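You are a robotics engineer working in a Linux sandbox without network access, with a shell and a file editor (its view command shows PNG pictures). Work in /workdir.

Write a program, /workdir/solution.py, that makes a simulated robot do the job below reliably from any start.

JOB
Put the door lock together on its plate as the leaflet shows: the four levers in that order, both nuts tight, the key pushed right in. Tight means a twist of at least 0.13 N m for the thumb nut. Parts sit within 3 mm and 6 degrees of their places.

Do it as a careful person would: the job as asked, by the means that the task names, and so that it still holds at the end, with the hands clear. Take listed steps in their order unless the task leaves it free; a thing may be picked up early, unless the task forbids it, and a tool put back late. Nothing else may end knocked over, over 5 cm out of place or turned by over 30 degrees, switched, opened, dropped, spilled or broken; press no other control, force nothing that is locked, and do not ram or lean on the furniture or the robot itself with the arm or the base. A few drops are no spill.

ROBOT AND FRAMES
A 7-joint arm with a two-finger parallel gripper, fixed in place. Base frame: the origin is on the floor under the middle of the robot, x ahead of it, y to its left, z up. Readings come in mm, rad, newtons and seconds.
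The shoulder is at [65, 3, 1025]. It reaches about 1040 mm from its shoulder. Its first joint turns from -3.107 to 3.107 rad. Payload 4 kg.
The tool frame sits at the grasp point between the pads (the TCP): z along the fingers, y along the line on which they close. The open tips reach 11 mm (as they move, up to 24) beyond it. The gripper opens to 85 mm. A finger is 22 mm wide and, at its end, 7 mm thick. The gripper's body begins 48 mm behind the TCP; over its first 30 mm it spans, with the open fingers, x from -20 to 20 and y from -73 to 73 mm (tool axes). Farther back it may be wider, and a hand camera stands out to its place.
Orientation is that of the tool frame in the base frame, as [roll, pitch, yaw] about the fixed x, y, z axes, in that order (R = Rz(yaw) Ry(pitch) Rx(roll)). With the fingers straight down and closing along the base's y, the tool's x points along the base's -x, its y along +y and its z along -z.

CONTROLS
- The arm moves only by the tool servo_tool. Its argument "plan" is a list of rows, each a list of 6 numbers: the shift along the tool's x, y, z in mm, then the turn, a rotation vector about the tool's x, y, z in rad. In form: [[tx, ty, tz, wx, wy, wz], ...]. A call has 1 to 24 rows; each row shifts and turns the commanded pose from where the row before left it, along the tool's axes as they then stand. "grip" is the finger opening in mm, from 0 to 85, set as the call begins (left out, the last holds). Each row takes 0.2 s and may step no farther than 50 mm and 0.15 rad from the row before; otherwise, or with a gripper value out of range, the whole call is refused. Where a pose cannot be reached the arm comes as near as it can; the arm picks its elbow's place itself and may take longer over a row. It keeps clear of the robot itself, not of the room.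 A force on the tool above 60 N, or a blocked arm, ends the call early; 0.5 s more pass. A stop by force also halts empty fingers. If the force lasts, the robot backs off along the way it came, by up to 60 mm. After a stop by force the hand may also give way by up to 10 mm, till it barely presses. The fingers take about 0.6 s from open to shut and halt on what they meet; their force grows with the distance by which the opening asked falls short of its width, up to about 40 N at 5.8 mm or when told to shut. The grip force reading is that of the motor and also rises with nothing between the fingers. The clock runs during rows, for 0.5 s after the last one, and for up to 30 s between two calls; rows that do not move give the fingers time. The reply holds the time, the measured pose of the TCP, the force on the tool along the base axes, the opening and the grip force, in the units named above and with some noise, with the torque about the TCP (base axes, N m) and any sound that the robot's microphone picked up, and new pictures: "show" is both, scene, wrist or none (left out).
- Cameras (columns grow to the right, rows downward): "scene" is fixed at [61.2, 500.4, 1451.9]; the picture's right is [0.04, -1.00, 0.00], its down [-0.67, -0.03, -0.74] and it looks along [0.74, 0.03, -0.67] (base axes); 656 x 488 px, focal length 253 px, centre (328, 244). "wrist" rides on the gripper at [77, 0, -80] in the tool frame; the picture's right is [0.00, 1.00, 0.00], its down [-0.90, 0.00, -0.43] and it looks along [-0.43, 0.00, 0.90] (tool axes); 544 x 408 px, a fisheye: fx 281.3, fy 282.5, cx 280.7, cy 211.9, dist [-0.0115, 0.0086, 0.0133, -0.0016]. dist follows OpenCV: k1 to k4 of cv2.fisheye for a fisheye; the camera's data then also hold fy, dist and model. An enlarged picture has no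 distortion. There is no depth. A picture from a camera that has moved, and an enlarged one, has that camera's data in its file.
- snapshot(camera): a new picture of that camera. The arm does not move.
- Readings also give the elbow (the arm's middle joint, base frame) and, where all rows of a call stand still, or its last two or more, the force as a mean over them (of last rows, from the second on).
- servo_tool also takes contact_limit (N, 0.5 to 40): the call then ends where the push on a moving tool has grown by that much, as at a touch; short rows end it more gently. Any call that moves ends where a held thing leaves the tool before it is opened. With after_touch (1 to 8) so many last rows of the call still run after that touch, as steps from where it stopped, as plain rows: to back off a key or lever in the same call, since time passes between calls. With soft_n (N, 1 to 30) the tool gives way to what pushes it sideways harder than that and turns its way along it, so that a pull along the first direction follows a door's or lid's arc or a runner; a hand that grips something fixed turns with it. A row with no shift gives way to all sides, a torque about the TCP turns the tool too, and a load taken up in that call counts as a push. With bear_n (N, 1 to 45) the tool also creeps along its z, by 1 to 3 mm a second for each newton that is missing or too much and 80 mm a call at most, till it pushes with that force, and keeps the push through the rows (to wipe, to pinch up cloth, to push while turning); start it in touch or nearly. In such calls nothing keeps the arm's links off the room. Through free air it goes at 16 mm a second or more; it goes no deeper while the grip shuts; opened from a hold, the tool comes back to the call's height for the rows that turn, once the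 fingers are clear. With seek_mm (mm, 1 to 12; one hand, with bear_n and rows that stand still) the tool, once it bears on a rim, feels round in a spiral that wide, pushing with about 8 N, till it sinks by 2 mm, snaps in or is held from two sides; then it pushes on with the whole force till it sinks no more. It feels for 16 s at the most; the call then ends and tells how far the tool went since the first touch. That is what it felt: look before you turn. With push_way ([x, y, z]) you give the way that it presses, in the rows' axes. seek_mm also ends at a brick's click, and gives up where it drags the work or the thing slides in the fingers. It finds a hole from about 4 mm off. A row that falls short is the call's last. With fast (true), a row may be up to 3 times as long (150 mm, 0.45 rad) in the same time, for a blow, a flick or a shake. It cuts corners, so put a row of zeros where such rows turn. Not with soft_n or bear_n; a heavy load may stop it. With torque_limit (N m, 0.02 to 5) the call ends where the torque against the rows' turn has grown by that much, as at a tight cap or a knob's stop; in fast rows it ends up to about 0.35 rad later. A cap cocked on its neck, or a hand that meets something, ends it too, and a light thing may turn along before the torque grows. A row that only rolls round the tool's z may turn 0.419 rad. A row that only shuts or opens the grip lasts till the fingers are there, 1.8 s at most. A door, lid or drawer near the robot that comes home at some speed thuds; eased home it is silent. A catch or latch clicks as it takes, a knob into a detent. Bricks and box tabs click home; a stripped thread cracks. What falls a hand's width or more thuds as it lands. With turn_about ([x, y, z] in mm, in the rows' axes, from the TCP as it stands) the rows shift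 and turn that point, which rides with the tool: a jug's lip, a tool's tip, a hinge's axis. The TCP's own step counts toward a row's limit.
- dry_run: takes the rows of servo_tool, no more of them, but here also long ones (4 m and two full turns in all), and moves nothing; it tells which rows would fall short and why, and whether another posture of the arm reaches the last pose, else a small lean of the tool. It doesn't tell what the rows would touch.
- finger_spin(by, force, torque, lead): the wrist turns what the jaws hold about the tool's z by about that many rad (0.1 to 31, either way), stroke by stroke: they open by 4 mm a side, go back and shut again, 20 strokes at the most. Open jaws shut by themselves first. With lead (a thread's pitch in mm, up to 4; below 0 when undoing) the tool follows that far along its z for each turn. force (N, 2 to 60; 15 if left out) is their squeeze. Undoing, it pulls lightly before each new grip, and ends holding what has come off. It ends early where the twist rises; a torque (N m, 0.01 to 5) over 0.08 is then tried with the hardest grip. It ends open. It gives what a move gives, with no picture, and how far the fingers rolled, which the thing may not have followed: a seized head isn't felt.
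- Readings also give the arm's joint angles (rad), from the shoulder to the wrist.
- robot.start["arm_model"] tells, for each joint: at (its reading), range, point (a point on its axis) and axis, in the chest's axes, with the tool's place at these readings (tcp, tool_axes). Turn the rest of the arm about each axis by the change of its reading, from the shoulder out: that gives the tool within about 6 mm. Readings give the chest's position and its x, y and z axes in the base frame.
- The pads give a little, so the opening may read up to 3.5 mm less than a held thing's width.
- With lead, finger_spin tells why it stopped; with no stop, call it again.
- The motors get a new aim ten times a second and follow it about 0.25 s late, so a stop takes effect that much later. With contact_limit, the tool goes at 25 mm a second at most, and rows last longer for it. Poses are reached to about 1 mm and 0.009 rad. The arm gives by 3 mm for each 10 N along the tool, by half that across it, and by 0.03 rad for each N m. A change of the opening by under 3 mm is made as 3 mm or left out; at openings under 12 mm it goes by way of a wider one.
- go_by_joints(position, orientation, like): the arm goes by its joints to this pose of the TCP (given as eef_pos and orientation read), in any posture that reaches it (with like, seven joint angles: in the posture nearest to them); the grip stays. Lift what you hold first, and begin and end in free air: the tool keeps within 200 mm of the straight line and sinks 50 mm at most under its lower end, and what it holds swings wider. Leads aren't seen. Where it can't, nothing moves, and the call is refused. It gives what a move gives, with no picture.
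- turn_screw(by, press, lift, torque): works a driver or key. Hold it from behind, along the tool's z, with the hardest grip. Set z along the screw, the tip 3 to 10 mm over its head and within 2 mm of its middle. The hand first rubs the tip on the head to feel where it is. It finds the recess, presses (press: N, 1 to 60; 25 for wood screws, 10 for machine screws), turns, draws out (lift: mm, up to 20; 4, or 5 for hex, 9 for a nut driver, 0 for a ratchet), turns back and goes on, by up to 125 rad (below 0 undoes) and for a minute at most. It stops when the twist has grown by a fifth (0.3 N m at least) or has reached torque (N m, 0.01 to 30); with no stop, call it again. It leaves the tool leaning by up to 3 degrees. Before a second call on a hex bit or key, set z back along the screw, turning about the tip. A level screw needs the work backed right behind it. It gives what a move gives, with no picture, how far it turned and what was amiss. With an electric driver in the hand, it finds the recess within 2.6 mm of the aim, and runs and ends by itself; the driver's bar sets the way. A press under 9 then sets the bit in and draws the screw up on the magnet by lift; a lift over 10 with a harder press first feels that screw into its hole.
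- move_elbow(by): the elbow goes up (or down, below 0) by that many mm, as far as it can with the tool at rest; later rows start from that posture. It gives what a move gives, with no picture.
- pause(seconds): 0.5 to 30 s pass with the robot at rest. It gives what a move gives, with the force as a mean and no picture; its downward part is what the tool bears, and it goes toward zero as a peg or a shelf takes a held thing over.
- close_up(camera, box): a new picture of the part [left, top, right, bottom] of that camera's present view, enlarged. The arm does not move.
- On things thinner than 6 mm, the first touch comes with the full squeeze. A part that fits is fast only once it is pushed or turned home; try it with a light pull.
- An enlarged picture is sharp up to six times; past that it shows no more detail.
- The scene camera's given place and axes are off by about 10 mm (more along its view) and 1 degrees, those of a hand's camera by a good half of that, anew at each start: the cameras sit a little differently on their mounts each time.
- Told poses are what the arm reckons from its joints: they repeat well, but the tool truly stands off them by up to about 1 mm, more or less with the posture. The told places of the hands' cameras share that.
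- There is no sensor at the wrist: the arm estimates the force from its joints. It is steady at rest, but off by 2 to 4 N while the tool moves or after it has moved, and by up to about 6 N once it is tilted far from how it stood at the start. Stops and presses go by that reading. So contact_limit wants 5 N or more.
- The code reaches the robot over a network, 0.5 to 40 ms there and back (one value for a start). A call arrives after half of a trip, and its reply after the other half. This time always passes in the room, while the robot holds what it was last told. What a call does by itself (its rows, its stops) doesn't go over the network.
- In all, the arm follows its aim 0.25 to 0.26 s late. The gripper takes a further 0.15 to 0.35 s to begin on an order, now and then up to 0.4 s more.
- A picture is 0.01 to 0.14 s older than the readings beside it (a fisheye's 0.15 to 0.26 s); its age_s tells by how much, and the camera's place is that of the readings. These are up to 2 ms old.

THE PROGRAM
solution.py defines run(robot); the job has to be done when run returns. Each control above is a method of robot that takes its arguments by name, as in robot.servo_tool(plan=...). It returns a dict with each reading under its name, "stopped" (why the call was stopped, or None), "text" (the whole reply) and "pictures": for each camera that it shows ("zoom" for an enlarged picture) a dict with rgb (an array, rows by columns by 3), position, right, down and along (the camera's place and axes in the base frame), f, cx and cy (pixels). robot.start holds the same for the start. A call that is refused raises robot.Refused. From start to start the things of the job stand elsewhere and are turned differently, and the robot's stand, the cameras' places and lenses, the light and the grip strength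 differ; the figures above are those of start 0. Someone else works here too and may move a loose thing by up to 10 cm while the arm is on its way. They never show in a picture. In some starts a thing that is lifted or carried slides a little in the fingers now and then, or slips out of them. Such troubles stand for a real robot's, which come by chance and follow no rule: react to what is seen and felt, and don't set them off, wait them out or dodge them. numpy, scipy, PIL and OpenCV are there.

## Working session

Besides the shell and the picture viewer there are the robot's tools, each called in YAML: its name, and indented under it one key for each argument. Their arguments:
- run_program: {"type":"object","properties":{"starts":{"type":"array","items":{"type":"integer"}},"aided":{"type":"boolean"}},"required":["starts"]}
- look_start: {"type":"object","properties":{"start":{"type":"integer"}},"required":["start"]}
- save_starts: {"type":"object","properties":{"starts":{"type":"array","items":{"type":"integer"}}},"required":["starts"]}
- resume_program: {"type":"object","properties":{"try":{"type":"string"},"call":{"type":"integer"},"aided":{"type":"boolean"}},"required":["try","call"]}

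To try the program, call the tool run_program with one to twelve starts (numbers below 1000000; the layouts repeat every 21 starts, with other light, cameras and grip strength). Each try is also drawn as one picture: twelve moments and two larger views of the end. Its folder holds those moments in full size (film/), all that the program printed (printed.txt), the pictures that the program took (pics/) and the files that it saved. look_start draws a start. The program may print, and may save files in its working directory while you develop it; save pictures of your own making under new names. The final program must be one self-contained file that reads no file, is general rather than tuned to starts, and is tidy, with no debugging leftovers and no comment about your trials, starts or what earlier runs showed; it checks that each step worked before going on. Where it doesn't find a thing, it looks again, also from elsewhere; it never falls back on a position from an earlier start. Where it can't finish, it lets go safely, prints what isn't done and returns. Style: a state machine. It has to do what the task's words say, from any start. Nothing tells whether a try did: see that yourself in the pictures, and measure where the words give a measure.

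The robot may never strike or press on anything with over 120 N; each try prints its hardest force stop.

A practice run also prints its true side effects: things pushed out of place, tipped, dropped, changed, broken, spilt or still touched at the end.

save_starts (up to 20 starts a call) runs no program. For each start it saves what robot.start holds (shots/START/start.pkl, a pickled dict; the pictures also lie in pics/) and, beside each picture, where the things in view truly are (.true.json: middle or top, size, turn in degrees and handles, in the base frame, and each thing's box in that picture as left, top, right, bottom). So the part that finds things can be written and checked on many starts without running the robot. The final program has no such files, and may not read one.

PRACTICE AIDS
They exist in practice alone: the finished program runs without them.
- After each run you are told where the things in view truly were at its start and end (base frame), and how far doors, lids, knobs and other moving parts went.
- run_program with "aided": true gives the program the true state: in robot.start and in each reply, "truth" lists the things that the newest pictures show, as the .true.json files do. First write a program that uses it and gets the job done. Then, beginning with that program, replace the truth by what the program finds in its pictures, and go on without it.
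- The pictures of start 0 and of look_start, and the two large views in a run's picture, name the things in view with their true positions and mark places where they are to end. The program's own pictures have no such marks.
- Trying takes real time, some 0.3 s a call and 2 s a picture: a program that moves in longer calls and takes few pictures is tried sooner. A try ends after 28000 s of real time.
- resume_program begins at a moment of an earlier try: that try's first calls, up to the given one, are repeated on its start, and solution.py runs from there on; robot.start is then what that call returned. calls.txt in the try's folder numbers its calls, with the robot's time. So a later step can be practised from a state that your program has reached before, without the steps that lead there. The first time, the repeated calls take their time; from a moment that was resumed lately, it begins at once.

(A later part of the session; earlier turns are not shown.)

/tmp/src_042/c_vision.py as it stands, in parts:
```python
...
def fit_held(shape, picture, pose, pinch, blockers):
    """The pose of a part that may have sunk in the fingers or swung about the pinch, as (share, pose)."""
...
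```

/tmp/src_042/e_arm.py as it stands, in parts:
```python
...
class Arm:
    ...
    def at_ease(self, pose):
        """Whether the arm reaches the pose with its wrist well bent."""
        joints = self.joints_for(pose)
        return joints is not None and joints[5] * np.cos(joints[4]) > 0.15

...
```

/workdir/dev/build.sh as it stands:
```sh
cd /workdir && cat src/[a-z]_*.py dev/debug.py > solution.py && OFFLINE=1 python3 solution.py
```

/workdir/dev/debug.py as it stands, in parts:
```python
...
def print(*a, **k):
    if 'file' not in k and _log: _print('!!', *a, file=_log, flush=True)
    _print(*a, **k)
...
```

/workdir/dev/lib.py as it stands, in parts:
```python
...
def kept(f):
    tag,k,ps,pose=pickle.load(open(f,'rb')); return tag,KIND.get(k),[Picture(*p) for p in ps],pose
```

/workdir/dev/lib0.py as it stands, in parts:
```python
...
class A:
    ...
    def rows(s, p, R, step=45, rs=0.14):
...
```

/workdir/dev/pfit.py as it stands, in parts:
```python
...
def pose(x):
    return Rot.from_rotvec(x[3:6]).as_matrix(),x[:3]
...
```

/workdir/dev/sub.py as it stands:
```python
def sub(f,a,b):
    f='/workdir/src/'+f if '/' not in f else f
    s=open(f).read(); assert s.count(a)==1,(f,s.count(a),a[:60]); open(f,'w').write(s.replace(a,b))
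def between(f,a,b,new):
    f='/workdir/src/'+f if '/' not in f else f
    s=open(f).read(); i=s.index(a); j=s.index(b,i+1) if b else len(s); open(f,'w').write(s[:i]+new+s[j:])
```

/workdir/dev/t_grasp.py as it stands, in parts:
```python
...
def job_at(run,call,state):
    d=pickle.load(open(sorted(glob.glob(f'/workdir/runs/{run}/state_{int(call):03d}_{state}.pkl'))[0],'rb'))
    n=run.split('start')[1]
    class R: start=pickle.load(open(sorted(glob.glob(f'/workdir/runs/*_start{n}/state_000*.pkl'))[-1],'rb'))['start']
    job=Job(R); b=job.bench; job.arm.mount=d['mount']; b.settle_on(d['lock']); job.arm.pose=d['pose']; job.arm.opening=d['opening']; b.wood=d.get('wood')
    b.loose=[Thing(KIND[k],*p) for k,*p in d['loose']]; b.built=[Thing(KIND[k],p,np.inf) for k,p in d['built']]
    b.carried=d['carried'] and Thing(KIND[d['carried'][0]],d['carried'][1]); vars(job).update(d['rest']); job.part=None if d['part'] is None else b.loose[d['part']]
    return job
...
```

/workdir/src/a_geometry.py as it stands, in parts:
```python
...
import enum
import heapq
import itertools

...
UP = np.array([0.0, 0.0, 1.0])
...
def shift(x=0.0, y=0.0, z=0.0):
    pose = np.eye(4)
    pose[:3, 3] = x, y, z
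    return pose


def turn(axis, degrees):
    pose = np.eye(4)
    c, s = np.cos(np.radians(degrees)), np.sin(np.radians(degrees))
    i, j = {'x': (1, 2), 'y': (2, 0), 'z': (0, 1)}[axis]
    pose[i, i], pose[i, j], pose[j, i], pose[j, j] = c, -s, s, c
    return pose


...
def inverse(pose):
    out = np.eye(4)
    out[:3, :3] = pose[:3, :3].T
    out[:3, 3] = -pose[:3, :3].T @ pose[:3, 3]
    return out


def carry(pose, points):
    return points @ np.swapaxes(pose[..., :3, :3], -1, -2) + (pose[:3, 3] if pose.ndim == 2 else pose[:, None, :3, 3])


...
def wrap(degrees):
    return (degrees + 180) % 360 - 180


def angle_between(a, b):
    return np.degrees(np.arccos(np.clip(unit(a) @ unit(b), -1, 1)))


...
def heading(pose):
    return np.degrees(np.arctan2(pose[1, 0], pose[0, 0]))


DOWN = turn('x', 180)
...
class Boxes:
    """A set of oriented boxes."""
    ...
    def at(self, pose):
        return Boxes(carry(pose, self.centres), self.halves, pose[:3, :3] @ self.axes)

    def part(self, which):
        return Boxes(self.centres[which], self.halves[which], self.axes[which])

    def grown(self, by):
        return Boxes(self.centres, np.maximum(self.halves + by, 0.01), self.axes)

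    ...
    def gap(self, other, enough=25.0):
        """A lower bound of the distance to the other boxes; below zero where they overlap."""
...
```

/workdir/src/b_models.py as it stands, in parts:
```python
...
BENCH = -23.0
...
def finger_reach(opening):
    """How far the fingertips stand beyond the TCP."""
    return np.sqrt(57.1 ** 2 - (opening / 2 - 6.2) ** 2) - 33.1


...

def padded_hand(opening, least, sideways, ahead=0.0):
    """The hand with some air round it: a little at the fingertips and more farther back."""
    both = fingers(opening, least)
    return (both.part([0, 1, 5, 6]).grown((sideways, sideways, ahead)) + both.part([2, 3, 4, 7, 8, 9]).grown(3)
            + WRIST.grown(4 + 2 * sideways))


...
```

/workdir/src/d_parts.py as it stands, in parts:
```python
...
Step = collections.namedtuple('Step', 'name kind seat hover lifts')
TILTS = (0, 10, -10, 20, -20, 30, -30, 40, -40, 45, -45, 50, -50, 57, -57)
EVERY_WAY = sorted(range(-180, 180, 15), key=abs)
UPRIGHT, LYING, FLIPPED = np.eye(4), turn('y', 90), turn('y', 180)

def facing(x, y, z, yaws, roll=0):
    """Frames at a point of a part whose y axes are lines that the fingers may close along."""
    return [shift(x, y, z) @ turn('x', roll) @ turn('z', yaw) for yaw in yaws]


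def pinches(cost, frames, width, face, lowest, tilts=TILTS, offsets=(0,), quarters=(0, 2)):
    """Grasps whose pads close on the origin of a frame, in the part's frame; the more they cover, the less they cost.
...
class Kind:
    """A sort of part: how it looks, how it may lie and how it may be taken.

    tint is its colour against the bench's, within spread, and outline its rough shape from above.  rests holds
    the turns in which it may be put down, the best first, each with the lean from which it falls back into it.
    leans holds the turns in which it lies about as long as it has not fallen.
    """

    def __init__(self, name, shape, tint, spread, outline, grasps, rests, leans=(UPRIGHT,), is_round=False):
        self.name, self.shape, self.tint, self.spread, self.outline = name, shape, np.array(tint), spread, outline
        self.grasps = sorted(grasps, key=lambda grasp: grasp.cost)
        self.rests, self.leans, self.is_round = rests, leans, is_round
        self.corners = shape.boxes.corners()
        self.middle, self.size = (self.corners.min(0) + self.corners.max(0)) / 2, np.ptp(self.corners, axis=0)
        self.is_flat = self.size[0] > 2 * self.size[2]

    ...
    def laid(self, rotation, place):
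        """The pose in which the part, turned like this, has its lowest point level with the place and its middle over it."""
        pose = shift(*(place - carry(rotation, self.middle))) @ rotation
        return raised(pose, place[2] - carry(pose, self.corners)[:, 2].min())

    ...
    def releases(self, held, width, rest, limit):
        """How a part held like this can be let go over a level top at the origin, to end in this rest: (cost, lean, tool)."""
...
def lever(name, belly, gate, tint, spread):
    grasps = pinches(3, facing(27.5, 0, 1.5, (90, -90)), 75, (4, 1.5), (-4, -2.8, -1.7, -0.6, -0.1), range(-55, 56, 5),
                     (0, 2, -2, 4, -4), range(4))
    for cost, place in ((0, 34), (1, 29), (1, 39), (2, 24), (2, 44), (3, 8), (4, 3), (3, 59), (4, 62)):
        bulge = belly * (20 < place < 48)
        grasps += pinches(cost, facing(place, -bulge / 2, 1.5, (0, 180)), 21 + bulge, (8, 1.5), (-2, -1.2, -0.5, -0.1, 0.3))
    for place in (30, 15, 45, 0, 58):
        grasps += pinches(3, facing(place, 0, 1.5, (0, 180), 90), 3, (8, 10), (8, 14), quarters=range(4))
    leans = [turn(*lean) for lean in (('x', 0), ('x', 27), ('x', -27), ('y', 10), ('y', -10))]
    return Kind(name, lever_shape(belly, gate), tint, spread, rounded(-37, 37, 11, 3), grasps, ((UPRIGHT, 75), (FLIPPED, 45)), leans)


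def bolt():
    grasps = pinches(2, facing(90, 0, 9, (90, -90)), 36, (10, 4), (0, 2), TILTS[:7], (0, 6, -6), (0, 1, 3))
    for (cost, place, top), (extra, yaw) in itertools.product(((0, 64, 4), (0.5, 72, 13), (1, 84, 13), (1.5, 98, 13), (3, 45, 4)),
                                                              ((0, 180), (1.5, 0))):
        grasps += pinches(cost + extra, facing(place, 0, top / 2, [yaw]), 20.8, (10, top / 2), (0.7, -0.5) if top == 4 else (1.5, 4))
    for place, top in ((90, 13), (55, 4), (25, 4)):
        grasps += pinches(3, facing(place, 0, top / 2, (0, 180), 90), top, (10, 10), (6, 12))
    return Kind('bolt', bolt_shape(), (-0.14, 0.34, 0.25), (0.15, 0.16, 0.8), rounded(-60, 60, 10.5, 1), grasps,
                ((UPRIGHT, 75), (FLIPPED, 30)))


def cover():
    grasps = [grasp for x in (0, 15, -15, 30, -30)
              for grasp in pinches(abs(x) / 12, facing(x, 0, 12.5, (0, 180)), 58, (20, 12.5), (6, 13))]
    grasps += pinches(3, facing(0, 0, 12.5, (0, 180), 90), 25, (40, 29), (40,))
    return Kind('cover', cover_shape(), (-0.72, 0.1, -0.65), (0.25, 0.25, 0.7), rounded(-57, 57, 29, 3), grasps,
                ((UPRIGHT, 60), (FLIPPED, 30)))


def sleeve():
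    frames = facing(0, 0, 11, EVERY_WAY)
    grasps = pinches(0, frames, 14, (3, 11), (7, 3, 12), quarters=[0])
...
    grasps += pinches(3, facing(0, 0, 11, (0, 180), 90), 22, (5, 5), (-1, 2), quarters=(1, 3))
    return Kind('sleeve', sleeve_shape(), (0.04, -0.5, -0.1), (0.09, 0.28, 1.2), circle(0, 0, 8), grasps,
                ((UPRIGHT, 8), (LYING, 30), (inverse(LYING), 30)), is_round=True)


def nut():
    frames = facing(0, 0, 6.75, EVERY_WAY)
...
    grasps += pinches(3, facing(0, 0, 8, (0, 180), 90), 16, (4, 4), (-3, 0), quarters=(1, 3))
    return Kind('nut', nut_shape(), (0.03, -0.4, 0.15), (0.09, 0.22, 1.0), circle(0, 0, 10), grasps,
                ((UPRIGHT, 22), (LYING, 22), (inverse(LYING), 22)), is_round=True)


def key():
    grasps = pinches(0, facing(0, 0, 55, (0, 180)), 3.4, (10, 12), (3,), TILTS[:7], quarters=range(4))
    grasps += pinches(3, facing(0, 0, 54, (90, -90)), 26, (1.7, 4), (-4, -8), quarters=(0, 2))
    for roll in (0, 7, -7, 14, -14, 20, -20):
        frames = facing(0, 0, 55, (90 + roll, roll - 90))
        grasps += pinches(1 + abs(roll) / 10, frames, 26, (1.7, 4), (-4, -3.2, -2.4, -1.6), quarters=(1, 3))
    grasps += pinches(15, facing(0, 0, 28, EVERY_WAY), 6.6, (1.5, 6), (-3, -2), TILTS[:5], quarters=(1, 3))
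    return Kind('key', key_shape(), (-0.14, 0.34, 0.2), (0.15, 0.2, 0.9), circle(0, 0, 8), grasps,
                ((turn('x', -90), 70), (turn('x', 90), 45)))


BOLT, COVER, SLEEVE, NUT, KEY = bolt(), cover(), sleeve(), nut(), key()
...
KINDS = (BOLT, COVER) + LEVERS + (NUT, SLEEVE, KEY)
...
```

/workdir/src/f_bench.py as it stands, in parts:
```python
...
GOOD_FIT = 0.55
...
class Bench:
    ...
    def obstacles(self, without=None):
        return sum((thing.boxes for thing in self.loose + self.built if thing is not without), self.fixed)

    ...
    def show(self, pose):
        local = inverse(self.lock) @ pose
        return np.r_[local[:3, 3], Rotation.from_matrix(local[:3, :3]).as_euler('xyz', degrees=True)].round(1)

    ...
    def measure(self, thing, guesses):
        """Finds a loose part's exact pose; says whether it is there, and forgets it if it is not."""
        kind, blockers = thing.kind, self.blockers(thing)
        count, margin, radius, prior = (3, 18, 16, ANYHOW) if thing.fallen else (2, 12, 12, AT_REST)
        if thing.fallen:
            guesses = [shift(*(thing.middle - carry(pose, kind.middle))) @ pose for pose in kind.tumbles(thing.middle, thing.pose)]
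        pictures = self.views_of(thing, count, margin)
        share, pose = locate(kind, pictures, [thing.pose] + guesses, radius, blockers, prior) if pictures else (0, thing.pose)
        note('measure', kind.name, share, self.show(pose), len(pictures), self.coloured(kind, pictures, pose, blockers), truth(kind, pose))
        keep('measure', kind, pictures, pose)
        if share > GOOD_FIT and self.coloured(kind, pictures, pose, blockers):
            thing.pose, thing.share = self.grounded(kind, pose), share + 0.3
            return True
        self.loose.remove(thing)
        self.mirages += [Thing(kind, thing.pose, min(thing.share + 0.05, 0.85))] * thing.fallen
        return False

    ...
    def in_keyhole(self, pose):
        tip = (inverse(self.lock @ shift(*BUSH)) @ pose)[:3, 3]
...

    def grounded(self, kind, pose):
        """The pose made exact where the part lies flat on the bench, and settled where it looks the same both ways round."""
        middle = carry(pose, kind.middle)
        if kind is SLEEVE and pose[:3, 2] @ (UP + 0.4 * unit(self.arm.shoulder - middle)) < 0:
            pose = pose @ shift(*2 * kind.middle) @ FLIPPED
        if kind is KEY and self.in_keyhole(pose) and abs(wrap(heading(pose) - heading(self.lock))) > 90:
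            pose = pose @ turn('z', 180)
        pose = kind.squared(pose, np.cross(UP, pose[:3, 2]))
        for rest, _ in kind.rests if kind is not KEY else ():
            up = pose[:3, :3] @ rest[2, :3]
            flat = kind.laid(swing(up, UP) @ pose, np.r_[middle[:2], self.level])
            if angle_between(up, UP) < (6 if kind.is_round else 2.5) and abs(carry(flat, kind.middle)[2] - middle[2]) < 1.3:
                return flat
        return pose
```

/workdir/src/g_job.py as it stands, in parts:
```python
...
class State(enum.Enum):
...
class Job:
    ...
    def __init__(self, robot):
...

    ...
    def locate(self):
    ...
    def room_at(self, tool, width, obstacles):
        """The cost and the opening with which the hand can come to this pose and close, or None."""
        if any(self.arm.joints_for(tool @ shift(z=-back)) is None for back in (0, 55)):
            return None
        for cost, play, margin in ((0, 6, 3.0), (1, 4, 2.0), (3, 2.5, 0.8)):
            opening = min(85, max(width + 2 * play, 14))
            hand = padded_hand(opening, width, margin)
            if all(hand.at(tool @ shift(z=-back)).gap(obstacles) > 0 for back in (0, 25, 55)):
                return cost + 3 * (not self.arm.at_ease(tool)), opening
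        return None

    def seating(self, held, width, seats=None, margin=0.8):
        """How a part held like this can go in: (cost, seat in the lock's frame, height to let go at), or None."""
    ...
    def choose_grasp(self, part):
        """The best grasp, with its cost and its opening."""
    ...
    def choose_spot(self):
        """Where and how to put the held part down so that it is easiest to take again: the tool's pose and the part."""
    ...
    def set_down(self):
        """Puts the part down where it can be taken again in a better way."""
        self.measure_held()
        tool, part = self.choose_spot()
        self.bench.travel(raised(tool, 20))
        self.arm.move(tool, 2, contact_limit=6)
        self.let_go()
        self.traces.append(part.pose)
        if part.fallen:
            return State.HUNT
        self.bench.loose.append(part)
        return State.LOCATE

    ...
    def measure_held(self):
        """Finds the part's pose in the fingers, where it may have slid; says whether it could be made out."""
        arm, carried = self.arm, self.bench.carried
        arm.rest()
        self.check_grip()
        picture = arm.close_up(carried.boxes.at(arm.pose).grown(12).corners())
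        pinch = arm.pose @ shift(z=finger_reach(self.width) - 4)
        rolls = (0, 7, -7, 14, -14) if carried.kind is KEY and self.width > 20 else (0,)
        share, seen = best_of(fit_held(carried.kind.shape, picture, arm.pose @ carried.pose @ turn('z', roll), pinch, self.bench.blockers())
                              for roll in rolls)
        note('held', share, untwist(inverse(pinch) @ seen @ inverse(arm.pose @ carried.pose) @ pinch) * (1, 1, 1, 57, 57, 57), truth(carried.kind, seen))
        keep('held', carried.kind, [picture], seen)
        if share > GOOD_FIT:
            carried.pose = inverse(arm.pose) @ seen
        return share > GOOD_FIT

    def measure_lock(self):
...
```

```bash
cd /workdir && python3 - <<'EOF'
exec(open('/workdir/dev/sub.py').read())
sub('b_models.py', "def padded_hand(opening, least, sideways, ahead=0.0):", "def padded_hand(opening, least, sideways, ahead=0.0, behind=3.0):")
sub('b_models.py', "both.part([2, 3, 4, 7, 8, 9]).grown(3)", "both.part([2, 3, 4, 7, 8, 9]).grown(behind)")
sub('g_job.py', """        for cost, play, margin in ((0, 6, 3.0), (1, 4, 2.0), (3, 2.5, 0.8)):
            opening = min(85, max(width + 2 * play, 14))
            hand = padded_hand(opening, width, margin)
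            if all(hand.at(tool @ shift(z=-back)).gap(obstacles) > 0 for back in (0, 25, 55)):
                return cost + 3 * (not self.arm.at_ease(tool)), opening
        return None
""", """        room = None
        for cost, play, margin, behind in ((12, 2.5, 0.8, 0.5), (3, 2.5, 0.8, 3), (1, 4, 2, 3), (0, 6, 3, 3)):
            opening = min(85, max(width + 2 * play, 14))
            hand = padded_hand(opening, width, margin, behind=behind)
            if any(hand.at(tool @ shift(z=-back)).gap(obstacles, 1) <= 0 for back in (0, 25, 55)):
                break
            room = cost + 3 * (not self.arm.at_ease(tool)), opening
        return room
""")
sub('b_models.py', "def padded_hand(", "@functools.lru_cache(maxsize=None)\ndef padded_hand(")
sub('a_geometry.py', "import heapq\n", "import functools\nimport heapq\n")
sub('d_parts.py', "45, -45, 50, -50, 57, -57)", "45, -45, 48, -48, 52, -52, 57, -57)")
sub('d_parts.py', """    frames = facing(0, 0, 11, EVERY_WAY)
    grasps = pinches(0, frames, 14, (3, 11), (7, 3, 12), quarters=[0])
    grasps += pinches(0, frames, 14, (3, 11), (-3, -1.5, 0.5), offsets=(0, 5, -5), quarters=(1, 3))
""", """    grasps = pinches(0, facing(0, 0, 11, ALL_ROUND), 14, (3, 11), (7, 3, 12), offsets=(0, 7, -7, 13, -13), quarters=[0])
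    grasps += pinches(0, facing(0, 0, 11, EVERY_WAY), 14, (3, 11), (-3, -1.5, 0.5), TILTS[:9], (0, 5, -5), (1, 3))
""")
sub('d_parts.py', """    frames = facing(0, 0, 6.75, EVERY_WAY)
    grasps = pinches(0, frames, 19, (3, 6.75), (2.5, 5)) + pinches(0, frames, 19, (3, 6.75), (-4.5, -2, 0), quarters=(1, 3))
""", """    grasps = pinches(0, facing(0, 0, 6.75, ALL_ROUND), 19, (3, 6.75), (2.5, 5), offsets=(0, 6, -6))
    grasps += pinches(0, facing(0, 0, 6.75, EVERY_WAY), 19, (3, 6.75), (-4.5, -2, 0), quarters=(1, 3))
""")
sub('d_parts.py', "EVERY_WAY = sorted(range(-180, 180, 15), key=abs)\n", "EVERY_WAY, ALL_ROUND = (sorted(range(-180, 180, step), key=abs) for step in (15, 5))\n")
EOF
cat > dev/t_x.py <<'EOF'
exec(open('/workdir/dev/t_grasp.py').read().split("if __name__")[0])
print([(k.name,len(k.grasps)) for k in KINDS])
job=job_at('044_start12',356,'RECOVER'); b=job.bench; part=job.part; p0=part.pose
for dx,dy,sp in ((0,0,0),(0,0,2.5),(2,0,1),(2,2,4),(3,3,2),(5,5,0),(-100,-100,0)):
    part.pose=shift(*(b.lock[:3,:2]@(dx,dy)))@p0@turn('z',sp); t=time.time(); c,g,o=job.choose_grasp(part)
    print(dx,dy,sp,round(c,1),g and (b.show(part.pose@g.pose),round(g.cost,1)),round(time.time()-t,1))
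EOF
python3 dev/t_x.py
```

```text
[('bolt', 1340), ('cover', 748), ('brass lever', 8816), ('blued lever', 8816), ('copper lever', 8816), ('black lever', 8816), ('nut', 17272), ('sleeve', 20080), ('key', 2576)]
0 0 0 14.1 (array([284.4,  92.6,   4.2, 180. , -48. ,  45. ]), np.float64(9.3)) 1.1
0 0 2.5 14.8 (array([285.2,  92.1,   4.7, 180. , -45. ,  47.5]), np.float64(9.1)) 1.1
2 0 1 23.9 (array([290.9,  96.7,   4.2, 180. , -48. ,  46. ]), np.float64(7.1)) 1.2
2 2 4 25.8 (array([287.6,  93.7,   4.7, 180. , -45. ,  49. ]), np.float64(9.1)) 1.2
3 3 2 23.9 (array([292.1,  99.5,   4.2, 180. , -48. ,  47. ]), np.float64(7.1)) 1.2
5 5 0 26.1 (array([289.4,  97.6,   4.2, 180. , -48. ,  45. ]), np.float64(9.3)) 1.1
-100 -100 0 11.4 (array([ 215. ,    9.4,    5.6,  180. ,  -10. , -175. ]), np.float64(9.9)) 1.7
```

```bash
cd /workdir && python3 - <<'EOF'
exec(open('/workdir/dev/sub.py').read())
sub('d_parts.py', "(1.7, 4), (-4, -3.2, -2.4, -1.6), quarters=(1, 3))", "(4, 5.5)[::-1], (0,), quarters=(1, 3))") if 0 else None
sub('d_parts.py', "(-4, -3.2, -2.4, -1.6), quarters=(1, 3))", "(-4, -3.2, -2.4, -1.6, -0.9, -0.3), quarters=(1, 3))")
EOF
cat > dev/t_x.py <<'EOF'
exec(open('/workdir/dev/t_grasp.py').read().split("if __name__")[0])
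job=job_at('044_start9',772,'PICK'); b=job.bench; part=job.part; kind=KEY; ob=b.obstacles(part)
for name,pose in (('bit down',part.pose),('bit up',b.lock@kind.laid(turn('z',-90)@turn('x',-87.6)@turn('z',17),np.array([90,-100,BENCH+0.3])))):
  part.pose=pose; rows=[]; print(name,b.show(pose),carry(pose,kind.corners)[:,2].min()-b.level)
  for g in kind.grasps:
    tool=part.pose@g.pose; lean=angle_between(tool[:3,2],-UP)
    if lean>62: continue
    room=job.room_at(tool,g.width,ob)
    if not room: continue
    r=min(kind.releases(inverse(g.pose),g.width,kind.rests[0][0],80),key=lambda r:r[0],default=None); s=job.seating(inverse(g.pose),g.width)
    if r or s: rows.append((round(g.cost+room[0]+(s[0]-20 if s else r[0]),1),round(g.cost,1),round(lean),g.width,b.show(b.lock@g.pose),bool(s),r and ('rel',round(r[0],1),round(r[1]),round(angle_between(r[2][:3,2],-UP)))))
  print(len(rows))
  for r in sorted(rows,key=lambda r:r[0])[:6]: print('  ',*r)
EOF
python3 dev/t_x.py
```

```text
bit down [ 113.4 -100.5  -10.7   99.6   -0.7  -90.9] -0.6885025237183982
22
   32.1 9.5 30 26 [  0.   23.9  55.7 180.  -70.  -90. ] False ('rel', np.float64(21.6), 80, 80)
   33.5 12.1 40 26 [  0.   23.9  58.7 180.  -60.  -90. ] False ('rel', np.float64(18.4), 72, 78)
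   35.1 13.1 47 26 [  0.   19.4  42.6   0.   33.  -90. ] False ('rel', np.float64(19.0), 64, 59)
   36.0 12.7 42 26 [  0.   20.5  43.9  -0.   38.  -90. ] False ('rel', np.float64(20.2), 64, 64)
   36.6 11.9 35 26 [  0.   21.8  46.1   0.   45.  -90. ] False ('rel', np.float64(21.7), 72, 63)
   36.8 12.5 38 26 [ -0.   21.3  45.1  -0.   42.  -90. ] False ('rel', np.float64(21.3), 72, 60)
bit up [ 56.6 -99.2 -18.6 -87.5  17.  -89.3] 0.2999999999999545
327
   -8.3 10.3 43 26 [  -4.9  -19.7   63.9  180.    45.  -104. ] True ('rel', np.float64(2.9), 16, 31)
   -8.1 11.5 43 26 [  -5.1  -20.5   63.9  180.    45.  -104. ] True ('rel', np.float64(2.9), 16, 31)
   -7.9 10.7 46 26 [  -4.8  -19.2   64.7  180.    42.  -104. ] True ('rel', np.float64(3.1), 16, 34)
   -7.7 10.9 43 26 [  -6.9  -19.1   63.9  180.    45.  -110. ] True ('rel', np.float64(3.0), 16, 32)
   -7.7 11.9 46 26 [  -5.   -20.    64.8  180.    42.  -104. ] True ('rel', np.float64(3.1), 16, 34)
   -7.6 11.0 50 26 [  -4.6  -18.5   65.7  180.    38.  -104. ] True ('rel', np.float64(3.4), 16, 37)<sys>:0: UserWarning: Gimbal lock detected. Setting third angle to zero since it is not possible to uniquely determine all angles.
```

```bash
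cd /workdir && python3 - <<'EOF'
exec(open('/workdir/dev/sub.py').read())
sub('d_parts.py', "((turn('x', -90), 70), (turn('x', 90), 45))", "((turn('x', -90), 75), (turn('x', 90), 45))")
sub('f_bench.py', """        if kind is KEY and self.in_keyhole(pose) and abs(wrap(heading(pose) - heading(self.lock))) > 90:
""", """        if kind is KEY and angle_between(pose[:3, 2], UP) < 12 and abs(wrap(heading(pose) - heading(self.lock))) > 90:
""")
sub('f_bench.py', """ if pictures else (0, thing.pose)
""", """ if pictures else (0, thing.pose)
        if thing.fallen and share > GOOD_FIT:
            share, pose = locate(kind, pictures, [pose, pose @ kind.twin], 2, blockers, prior)
""")
sub('g_job.py', """        rolls = (0, 7, -7, 14, -14) if carried.kind is KEY and self.width > 20 else (0,)
""", """        rolls = (0,) if carried.kind is not KEY else (0, 180, 7, -7, 14, -14) if self.width > 20 else (0, 180)
""")
sub('d_parts.py', "    def __init__(self, name, shape, tint, spread, outline, grasps, rests, leans=(UPRIGHT,), is_round=False):", "    def __init__(self, name, shape, tint, spread, outline, grasps, rests, twin, leans=(UPRIGHT,), is_round=False):")
sub('d_parts.py', "        self.rests, self.leans, self.is_round = rests, leans, is_round", "        self.rests, self.twin, self.leans, self.is_round = rests, twin, leans, is_round")
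sub('d_parts.py', "    leans holds the turns in which it lies about as long as it has not fallen.", "    twin leads to the pose that is easiest to mistake for its own, and leans holds the turns in which it lies\n    about as long as it has not fallen.")
sub('d_parts.py', "grasps, ((UPRIGHT, 75), (FLIPPED, 45)), leans)", "grasps,\n                ((UPRIGHT, 75), (FLIPPED, 45)), shift(z=3) @ DOWN, leans)")
sub('d_parts.py', "((UPRIGHT, 75), (FLIPPED, 30)))", "((UPRIGHT, 75), (FLIPPED, 30)), shift(z=13) @ DOWN)")
sub('d_parts.py', "((UPRIGHT, 60), (FLIPPED, 30)))", "((UPRIGHT, 60), (FLIPPED, 30)), turn('z', 180))")
sub('d_parts.py', "(inverse(LYING), 30)), is_round=True)", "(inverse(LYING), 30)), UPRIGHT, is_round=True)")
sub('d_parts.py', "(inverse(LYING), 22)), is_round=True)", "(inverse(LYING), 22)), shift(z=14) @ DOWN, is_round=True)")
sub('d_parts.py', "(turn('x', 90), 45)))", "(turn('x', 90), 45)), turn('z', 180))")
EOF
cat > dev/t_x.py <<'EOF'
exec(open('/workdir/dev/lib.py').read())
import time
for f in sorted(glob.glob('/workdir/runs/04[24]_*/keep_*held.pkl')+glob.glob('/workdir/runs/037_*/keep_*held.pkl')):
    tag,k,ps,pose=kept(f)
    if k is not KEY: continue
    p=ps[0]; pinch=p.tool@shift(z=finger_reach(p.opening)-4); t=time.time()
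    if '044_start14' in f and int(f.split('keep_')[1][:3])>104 or '044_start9' in f and int(f.split('keep_')[1][:3])>190: continue
    r=[fit_held(KEY.shape,p,pose@turn('z',a),pinch,Boxes()) for a in (0,180)]
    print(f[14:],round(p.opening),[(round(s,2),round(angle_between(q[:3,2],pose[:3,2]))) for s,q in r],round(time.time()-t,1))
EOF
python3 dev/t_x.py
```

```text
037_start2/keep_087_held.pkl 4 [(np.float64(1.04), 1), (np.float64(0.49), 1)] 2.0
037_start3/keep_080_held.pkl 4 [(np.float64(1.06), 0), (np.float64(0.5), 4)] 2.0
037_start3/keep_082_held.pkl 4 [(np.float64(1.04), 1), (np.float64(0.49), 1)] 2.0
037_start3/keep_084_held.pkl 4 [(np.float64(1.05), 0), (np.float64(0.49), 1)] 2.2
037_start3/keep_086_held.pkl 4 [(np.float64(1.06), 1), (np.float64(0.51), 1)] 2.1
037_start4/keep_083_held.pkl 4 [(np.float64(0.98), 0), (np.float64(0.68), 20)] 2.6
037_start7/keep_090_held.pkl 4 [(np.float64(0.84), 0), (np.float64(0.75), 0)] 4.1
037_start7/keep_092_held.pkl 4 [(np.float64(1.01), 0), (np.float64(0.72), 7)] 2.4
044_start10/keep_089_held.pkl 4 [(np.float64(1.03), 0), (np.float64(0.7), 0)] 2.3
044_start11/keep_095_held.pkl 4 [(np.float64(0.95), 1), (np.float64(0.53), 0)] 3.0
044_start12/keep_102_held.pkl 4 [(np.float64(0.92), 0), (np.float64(0.49), 1)] 3.3
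044_start12/keep_104_held.pkl 4 [(np.float64(1.0), 0), (np.float64(0.54), 1)] 2.4
044_start14/keep_098_held.pkl 4 [(np.float64(0.74), 1), (np.float64(0.82), 24)] 3.9
044_start14/keep_100_held.pkl 4 [(np.float64(0.77), 1), (np.float64(0.9), 25)] 3.3
044_start14/keep_102_held.pkl 4 [(np.float64(0.71), 1), (np.float64(0.88), 25)] 3.5
044_start14/keep_104_held.pkl 4 [(np.float64(0.72), 2), (np.float64(0.79), 31)] 4.1
044_start9/keep_116_held.pkl 6 [(np.float64(0.99), 0), (np.float64(0.77), 0)] 2.6
044_start9/keep_142_held.pkl 26 [(np.float64(1.02), 0), (np.float64(0.87), 0)] 2.2
044_start9/keep_146_held.pkl 26 [(np.float64(1.01), 0), (np.float64(0.84), 0)] 2.5
044_start9/keep_150_held.pkl 26 [(np.float64(1.01), 0), (np.float64(0.84), 0)] 2.5
044_start9/keep_155_held.pkl 26 [(np.float64(1.03), 0), (np.float64(0.84), 0)] 2.5
044_start9/keep_159_held.pkl 26 [(np.float64(1.01), 0), (np.float64(0.92), 0)] 1.7
044_start9/keep_163_held.pkl 26 [(np.float64(1.01), 0), (np.float64(0.91), 0)] 1.8
044_start9/keep_168_held.pkl 26 [(np.float64(1.03), 0), (np.float64(0.88), 0)] 2.1
044_start9/keep_172_held.pkl 26 [(np.float64(0.88), 0), (np.float64(0.98), 0)] 2.9
044_start9/keep_188_held.pkl 26 [(np.float64(1.01), 0), (np.float64(0.87), 1)] 2.5
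```

```bash
cd /workdir && python3 - <<'EOF'
exec(open('/workdir/dev/sub.py').read())
sub('g_job.py', "else (0, 180, 7, -7, 14, -14) if self.width > 20 else (0, 180)", "else (0, 7, -7, 14, -14) if self.width > 20 else (0, 180)")
import glob,re,collections
R=collections.defaultdict(list)
for f in sorted(glob.glob('/workdir/runs/03[5-9]*/log.txt')+glob.glob('/workdir/runs/04*/log.txt')):
    step=''
    for l in open(f):
        if l.startswith('=='): step=re.sub(r' t=.*','',l.strip()).split()[-1]
        if l.startswith('held') and 'T:' in l: R[step,'T:ok' in l].append(float(l.split()[1]))
for k in sorted(R): print(k,len(R[k]),sorted(R[k])[:10] if k[1] else sorted(R[k])[-10:])
EOF
```

```text
('bolt', False) 17 [0.75, 0.77, 0.77, 0.78, 0.78, 0.78, 0.79, 0.81, 0.98, 0.98]
('bolt', True) 63 [0.65, 0.8, 0.81, 0.82, 0.86, 0.87, 0.87, 0.88, 0.88, 0.89]
('cover', True) 23 [0.92, 0.93, 0.93, 0.95, 0.95, 0.96, 0.96, 0.97, 0.97, 0.98]
('key', False) 25 [0.76, 0.77, 0.77, 0.78, 0.78, 0.79, 0.8, 0.82, 0.83, 0.84]
('key', True) 38 [0.55, 0.56, 0.57, 0.57, 0.59, 0.6, 0.63, 0.64, 0.71, 0.71]
('lever', False) 1 [1.11]
('lever', True) 101 [0.94, 0.96, 0.96, 0.98, 0.98, 0.99, 0.99, 1.0, 1.0, 1.0]
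('nut', False) 4 [0.53, 0.59, 0.6, 0.64]
('nut', True) 42 [1.02, 1.03, 1.05, 1.06, 1.06, 1.07, 1.08, 1.08, 1.09, 1.09]
('sleeve', True) 50 [0.98, 0.99, 1.01, 1.01, 1.04, 1.04, 1.05, 1.06, 1.06, 1.07]
```

```bash
cd /workdir && python3 - <<'EOF'
exec(open('/workdir/dev/sub.py').read())
sub('g_job.py', """        if share > GOOD_FIT:
            carried.pose = inverse(arm.pose) @ seen
        return share > GOOD_FIT
""", """        made_out = share > GOOD_FIT + 0.25 * carried.kind.is_round
        if made_out:
            carried.pose = inverse(arm.pose) @ seen
        return made_out
""")
sub('g_job.py', """        self.measure_held()
        tool, part = self.choose_spot()""", """        made_out = self.measure_held()
        tool, part = self.choose_spot()""")
sub('g_job.py', """        if part.fallen:
            return State.HUNT
        self.bench.loose.append(part)""", """        if part.fallen or not made_out:
            return State.HUNT
        self.bench.loose.append(part)""")
EOF
sed -n 232,256p runs/044_start9/log.txt | cut -c1-150; sed -n 150,166p runs/044_start9/log.txt | cut -c1-150; grep -A22 "DROP" runs/044_start11/log.txt | cut -c1-150
```

```text
grasp [  0.    0.   26.5 180.    0.    0. ] 19 31
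last look 1.1 [-0.46 -0.7   0.03 -0.    0.    0.  ]
at grasp [ 0.15  0.09 -0.01 -0.   -0.   -0.  ] [0.8, 1.3, -0.1]
gripped 18.9 24.9 [0.9, 1.2, -0.1]
== ALIGN right nut t=1096 call 483 cpu 32
held 1.1 [-0.24  0.04  0.44 -0.08 -0.54  0.01] T:ok d=[ 0.5 -1.1 -0. ] tilt=0/0 yaw+0
plate 0.66 [-0.02 -0.52 -0.   -0.   -0.   -0.08]
== INSERT right nut t=1104 call 488 cpu 32
  stopped: servo_tool stopped in row 7: the force on the tool changed by as much as was asked; the commanded pose now lies on the row's line, as far a
held 1.06 [ 0.37  0.01 -0.45 -0.05  0.22 -0.  ] T:ok d=[ 0.4 -0.4  1. ] tilt=0/0 yaw+0
inserted True 3.0 [ 1.19  0.52 -6.18] [0.6, 1.4, 0.2] misfit 1.54 6.63
!! insert: the right nut does not go in
== RECOVER right nut t=1116 call 495 cpu 32
== ALIGN right nut t=1117 call 496 cpu 32
held 1.1 [-0.16 -0.04  0.2  -0.07 -0.14  0.01] T:ok d=[ 0.1 -0.4  0.4] tilt=0/0 yaw+0
plate 0.68 [ 0.09 -0.34 -0.01 -0.   -0.   -0.01]
== INSERT right nut t=1122 call 501 cpu 33
  stopped: servo_tool stopped in row 7: the force on the tool changed by as much as was asked; the commanded pose now lies on the row's line, as far a
held 1.12 [ 0.02 -0.01 -0.1  -0.08 -0.51  0.  ] T:ok d=[ 0.1 -1.   0.3] tilt=0/0 yaw+0
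inserted True 3.0 [-0.22 -0.21 -2.83] [-0.1, 1.5, 2.4] misfit 0.21 2.94
== TIGHTEN right nut t=1133 call 508 cpu 33
spin 31 0.17 [452.6, 517.8, 819.1] -2.88 15.53 6
spin 31 0.17 [452.7, 518.2, 815.8] -2.89 15.71 6
  stopped: finger_spin the twist at the wrist rose to the torque asked for
spin 31 0.17 [452.7, 517.9, 814.9] -1.76 5.45 4
check left sleeve 0.12 0.28 False
== LOCATE right sleeve t=574 call 311 cpu 25
measure sleeve 1.03 [295.6  27.8 -23.2   0.2  -0.2   0.6] 2 True T:ok d=[ 1.2 -0.7  0.1] tilt=0/0 yaw+0
check right sleeve 255.03 -23.0 False
last look 0.81 [ 0.49  0.28  0.   -0.   -0.   -0.01]
plan 0.77 False
== PICK right sleeve t=593 call 323 cpu 25
grasp [  0.   0.  31. 180.   0.   0.] 14 26
last look 0.0 [-0.  0. -0. -0.  0.  0.]
!! the sleeve seems to have moved
== LOCATE right sleeve t=603 call 329 cpu 25
measure sleeve 1.01 [295.5  27.6 -23.4   0.2  -0.2   0.8] 2 True T:ok d=[ 1.  -0.7 -0.1] tilt=0/0 yaw+0
check right sleeve 254.89 -23.0 False
last look 0.79 [ 0.48  0.07 -0.   -0.   -0.   -0.01]
plan 0.77 False
== PICK right sleeve t=614 call 337 cpu 26
grasp [  0.   0.  31. 180.   0.   0.] 14 26
  DROP at [ 35.1 -72.2  58.2] 0.0
!! align: the arm was stopped on its way
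== RECOVER left nut t=744 call 416 cpu 34
== HUNT left nut t=750 call 419 cpu 34
examine nut 134 0.87 [ 52.3 -89.2 -20.3   3.4   9.8  -5.7] True T:ok d=[-0.1 -0.1  2.9] tilt=10/0 yaw+0
== LOCATE left nut t=753 call 422 cpu 34
measure nut 0.99 [ 55.  -89.8 -22.8   0.2   0.2  -6.7] 3 True T:ok d=[ 0.9 -1.   0.6] tilt=0/0 yaw+0
check left nut 124.69 -48.0 False
plan 1.39 False
== PICK left nut t=766 call 431 cpu 35
grasp [  0.    0.   26.5 180.    0.   15. ] 19 31
last look 1.06 [-1.38  0.82  0.03 -0.    0.   -0.  ]
at grasp [ 0.3   0.11  0.15 -0.   -0.   -0.01] [0.1, -0.2, 1.4]
gripped 18.8 28.9 [0.2, -0.3, 1.3]
== ALIGN left nut t=788 call 443 cpu 35
held 1.06 [-0.21 -0.64 -0.08  0.01 -0.52  0.01] T:ok d=[-0.3  0.4  0.1] tilt=0/0 yaw+0
plate 0.9 [-0.72 -1.11  0.01 -0.    0.   -0.02]
== INSERT left nut t=796 call 448 cpu 35
held 1.05 [ 0.08 -0.02  0.16 -0.1  -0.21 -0.01] T:ok d=[-0.   0.7  0.3] tilt=0/0 yaw+0
inserted False 3.0 [ 0.1  -0.04 -3.12] [-0.7, -1.5, 8.1] misfit 0.22 2.96
== TIGHTEN left nut t=807 call 455 cpu 35
spin 31 0.17 [461.9, 440.3, 820.0] -2.88 15.71 6
spin 31 0.17 [461.1, 439.3, 817.9] -2.88 15.71 6
```

```bash
cd /workdir && sh dev/build.sh
```

```text
(no output)
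```

run_program:
  starts: [0,15,16,18,19,33]
  aided: true

```text
start 0: the program ran to its end; ended at 1411 s after 559 calls; force stops 0; side effects: none; picture: runs/045_start0/film.png
truly, at the start (base frame, mm): lock bolt middle [299.0, 403.0, 746.0], turned 16.0 degrees; brass lever middle [377.0, 548.0, 749.0], turned -45.0 degrees; blued lever middle [276.0, 453.0, 749.0], turned -50.0 degrees; copper lever middle [448.0, 591.0, 749.0], turned -49.0 degrees; black lever middle [343.0, 510.0, 749.0], turned -41.0 degrees; spacer sleeve middle [338.0, 341.0, 751.0], turned 68.0 degrees; spacer sleeve middle [434.0, 316.0, 753.0], turned -1.0 degrees; lock cover middle [678.0, 290.0, 752.0], turned -131.0 degrees; door key middle [628.0, 168.0, 775.0], turned -45.0 degrees; thumb nut middle [431.0, 243.0, 748.0], turned 147.0 degrees; thumb nut middle [544.0, 201.0, 748.0], turned 33.0 degrees; green drawer middle [733.0, 108.0, 784.0], turned -45.0 degrees
truly, at the end (base frame, mm): lock bolt middle [520.0, 417.0, 769.0], turned -45.0 degrees; blued lever middle [505.0, 429.0, 771.0], turned -45.0 degrees; lock cover middle [502.0, 418.0, 776.0], turned -46.0 degrees; door key middle [491.0, 406.0, 796.0], turned -46.0 degrees; thumb nut middle [461.0, 438.0, 796.0], turned 132.0 degrees; thumb nut middle [523.0, 376.0, 796.0], turned 141.0 degrees
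align: the nut cannot be made out in the fingers
align: the nut cannot be made out in the fingers
align: the nut cannot be made out in the fingers
The lock is assembled.

start 15: the program ran to its end; ended at 1499 s after 527 calls; force stops 0; side effects: none; picture: runs/045_start15/film.png
truly, at the start (base frame, mm): lock bolt middle [676.0, 152.0, 746.0], turned 17.0 degrees; brass lever middle [704.0, 221.0, 749.0], turned -90.0 degrees; blued lever middle [573.0, 180.0, 748.0], turned -88.0 degrees; copper lever middle [773.0, 176.0, 747.0], turned -78.0 degrees; black lever middle [653.0, 239.0, 749.0], turned -93.0 degrees; spacer sleeve middle [786.0, -201.0, 751.0], turned 74.0 degrees; spacer sleeve middle [801.0, 2.0, 751.0], turned 103.0 degrees; lock cover middle [548.0, -6.0, 753.0], turned 166.0 degrees; door key middle [613.0, -225.0, 775.0], turned -90.0 degrees; thumb nut middle [655.0, -118.0, 748.0], turned -158.0 degrees; thumb nut middle [518.0, -159.0, 748.0], turned 97.0 degrees; knurled nut middle [495.0, 435.0, 749.0], turned 90.0 degrees; knurled nut middle [550.0, 435.0, 749.0], turned 90.0 degrees; brass cap middle [610.0, 435.0, 746.0], turned 90.0 degrees; knurled nut middle [495.0, 495.0, 749.0], turned 90.0 degrees
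truly, at the end (base frame, mm): lock bolt middle [712.0, 26.0, 769.0], turned -90.0 degrees; blued lever middle [710.0, 47.0, 771.0], turned -89.0 degrees; lock cover middle [700.0, 40.0, 776.0], turned -91.0 degrees; door key middle [685.0, 40.0, 796.0], turned -90.0 degrees; thumb nut middle [686.0, 84.0, 796.0], turned -48.0 degrees; thumb nut middle [686.0, -4.0, 796.0], turned -153.0 degrees
The lock is assembled.

start 16: the program ran to its end; ended at 1508 s after 597 calls; force stops 0; side effects: none; picture: runs/045_start16/film.png
truly, at the start (base frame, mm): lock bolt middle [430.0, 301.0, 754.0], turned -164.0 degrees; brass lever middle [361.0, 534.0, 749.0], turned -43.0 degrees; blued lever middle [289.0, 431.0, 749.0], turned -46.0 degrees; copper lever middle [429.0, 575.0, 749.0], turned -46.0 degrees; black lever middle [338.0, 480.0, 749.0], turned -46.0 degrees; spacer sleeve middle [552.0, 184.0, 751.0], turned -177.0 degrees; spacer sleeve middle [534.0, 515.0, 751.0], turned -102.0 degrees; lock cover middle [640.0, 329.0, 752.0], turned 45.0 degrees; door key middle [628.0, 168.0, 775.0], turned -45.0 degrees; thumb nut middle [497.0, 254.0, 748.0], turned -173.0 degrees; thumb nut middle [463.0, 204.0, 748.0], turned -68.0 degrees; green drawer middle [733.0, 108.0, 784.0], turned -45.0 degrees
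truly, at the end (base frame, mm): lock bolt middle [520.0, 417.0, 769.0], turned -45.0 degrees; blued lever middle [505.0, 429.0, 771.0], turned -45.0 degrees; lock cover middle [502.0, 418.0, 776.0], turned -45.0 degrees; door key middle [491.0, 406.0, 796.0], turned -45.0 degrees; thumb nut middle [461.0, 438.0, 796.0], turned -64.0 degrees; thumb nut middle [523.0, 376.0, 796.0], turned 39.0 degrees
the sleeve seems to have moved
locate: the sleeve is no longer in its place
insert: the left sleeve does not go in
The lock is assembled.

start 18: the program ran to its end; ended at 1212 s after 586 calls; force stops 0; side effects: none; picture: runs/045_start18/film.png
truly, at the start (base frame, mm): lock bolt middle [215.0, 377.0, 746.0], turned 114.0 degrees; brass lever middle [342.0, 512.0, 749.0], turned -45.0 degrees; blued lever middle [256.0, 426.0, 749.0], turned -45.0 degrees; copper lever middle [405.0, 570.0, 748.0], turned -50.0 degrees; black lever middle [298.0, 465.0, 749.0], turned -51.0 degrees; spacer sleeve middle [496.0, 249.0, 751.0], turned -99.0 degrees; spacer sleeve middle [500.0, 177.0, 751.0], turned 96.0 degrees; lock cover middle [688.0, 216.0, 752.0], turned 52.0 degrees; door key middle [592.0, 133.0, 775.0], turned -45.0 degrees; thumb nut middle [437.0, 206.0, 748.0], turned 23.0 degrees; thumb nut middle [504.0, 108.0, 748.0], turned 124.0 degrees; green drawer middle [698.0, 73.0, 784.0], turned -45.0 degrees; blue drawer middle [797.0, -26.0, 784.0], turned -45.0 degrees; teal drawer middle [776.0, 151.0, 784.0], turned -45.0 degrees
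truly, at the end (base frame, mm): lock bolt middle [485.0, 381.0, 769.0], turned -45.0 degrees; blued lever middle [469.0, 393.0, 771.0], turned -45.0 degrees; copper lever middle [470.0, 394.0, 774.0], turned -45.0 degrees; black lever middle [471.0, 394.0, 777.0], turned -45.0 degrees; spacer sleeve middle [425.0, 403.0, 774.0], turned -14.0 degrees; spacer sleeve middle [488.0, 340.0, 774.0], turned -174.0 degrees; lock cover middle [688.0, 216.0, 752.0], turned 52.0 degrees; door key middle [592.0, 133.0, 775.0], turned -45.0 degrees; thumb nut middle [437.0, 206.0, 748.0], turned 23.0 degrees; thumb nut middle [504.0, 108.0, 748.0], turned 124.0 degrees; leaflet middle [599.0, 519.0, 995.0], turned -45.0 degrees
the bolt seems to have moved
locate: the bolt is no longer in its place
locate: the cover cannot be reached
locate: the cover cannot be reached
locate: the cover cannot be reached
locate: the cover cannot be reached
locate: the cover cannot be reached
locate: the cover cannot be reached
locate: the cover cannot be reached
locate: the cover cannot be reached
locate: the cover cannot be reached
locate: the cover cannot be reached
locate: the cover cannot be reached
locate: the cover cannot be reached
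locate: the cover cannot be reached
locate: the cover cannot be reached
locate: the cover cannot be reached
locate: the cover cannot be reached
Not done: cover, left nut, right nut, key

start 19: the program ran to its end; ended at 1480 s after 609 calls; force stops 0; side effects: none; picture: runs/045_start19/film.png
truly, at the start (base frame, mm): lock bolt middle [234.0, 488.0, 746.0], turned -66.0 degrees; brass lever middle [359.0, 648.0, 749.0], turned -44.0 degrees; blued lever middle [266.0, 575.0, 749.0], turned -48.0 degrees; copper lever middle [439.0, 681.0, 747.0], turned -51.0 degrees; black lever middle [305.0, 616.0, 749.0], turned -47.0 degrees; spacer sleeve middle [545.0, 437.0, 751.0], turned -8.0 degrees; spacer sleeve middle [382.0, 437.0, 753.0], turned -83.0 degrees; lock cover middle [608.0, 373.0, 752.0], turned 162.0 degrees; door key middle [592.0, 274.0, 775.0], turned -45.0 degrees; thumb nut middle [465.0, 410.0, 748.0], turned 169.0 degrees; thumb nut middle [321.0, 393.0, 748.0], turned -119.0 degrees; leaflet middle [602.0, 659.0, 995.0], turned -45.0 degrees
truly, at the end (base frame, mm): lock bolt middle [485.0, 523.0, 769.0], turned -45.0 degrees; blued lever middle [469.0, 534.0, 771.0], turned -45.0 degrees; lock cover middle [466.0, 524.0, 776.0], turned -45.0 degrees; door key middle [456.0, 512.0, 796.0], turned -45.0 degrees; thumb nut middle [426.0, 544.0, 796.0], turned -43.0 degrees; thumb nut middle [488.0, 482.0, 796.0], turned -4.0 degrees
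insert: the left sleeve does not go in
insert: the cover does not go in
the nut seems to have moved
locate: the nut is no longer in its place
The lock is assembled.

start 33: the program ran to its end; ended at 1802 s after 751 calls; force stops 0; side effects: none; picture: runs/045_start33/film.png
truly, at the start (base frame, mm): lock bolt middle [274.0, 416.0, 746.0], turned -31.0 degrees; brass lever middle [376.0, 545.0, 749.0], turned -41.0 degrees; blued lever middle [294.0, 462.0, 749.0], turned -48.0 degrees; copper lever middle [442.0, 611.0, 748.0], turned -51.0 degrees; black lever middle [329.0, 506.0, 749.0], turned -47.0 degrees; spacer sleeve middle [790.0, 282.0, 751.0], turned -172.0 degrees; spacer sleeve middle [482.0, 327.0, 751.0], turned -52.0 degrees; lock cover middle [630.0, 309.0, 752.0], turned 48.0 degrees; door key middle [628.0, 168.0, 775.0], turned -45.0 degrees; thumb nut middle [484.0, 238.0, 748.0], turned -180.0 degrees; thumb nut middle [519.0, 188.0, 748.0], turned -126.0 degrees; knurled nut middle [78.0, 552.0, 749.0], turned 135.0 degrees; knurled nut middle [117.0, 590.0, 749.0], turned 135.0 degrees; brass cap middle [159.0, 633.0, 746.0], turned 135.0 degrees; leaflet middle [633.0, 559.0, 995.0], turned -45.0 degrees; knurled nut middle [35.0, 594.0, 749.0], turned 135.0 degrees
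truly, at the end (base frame, mm): lock bolt middle [521.0, 416.0, 769.0], turned -45.0 degrees; blued lever middle [505.0, 429.0, 771.0], turned -45.0 degrees; lock cover middle [502.0, 418.0, 776.0], turned -45.0 degrees; door key middle [492.0, 407.0, 796.0], turned -44.0 degrees; thumb nut middle [461.0, 438.0, 796.0], turned -69.0 degrees; thumb nut middle [523.0, 376.0, 796.0], turned -17.0 degrees
locate: the copper lever is no longer in its place
pick: the copper lever is not in the fingers
pick: the copper lever is not in the fingers
align: the arm was stopped on its way
pick: the copper lever is not in the fingers
The lock is assembled.
```

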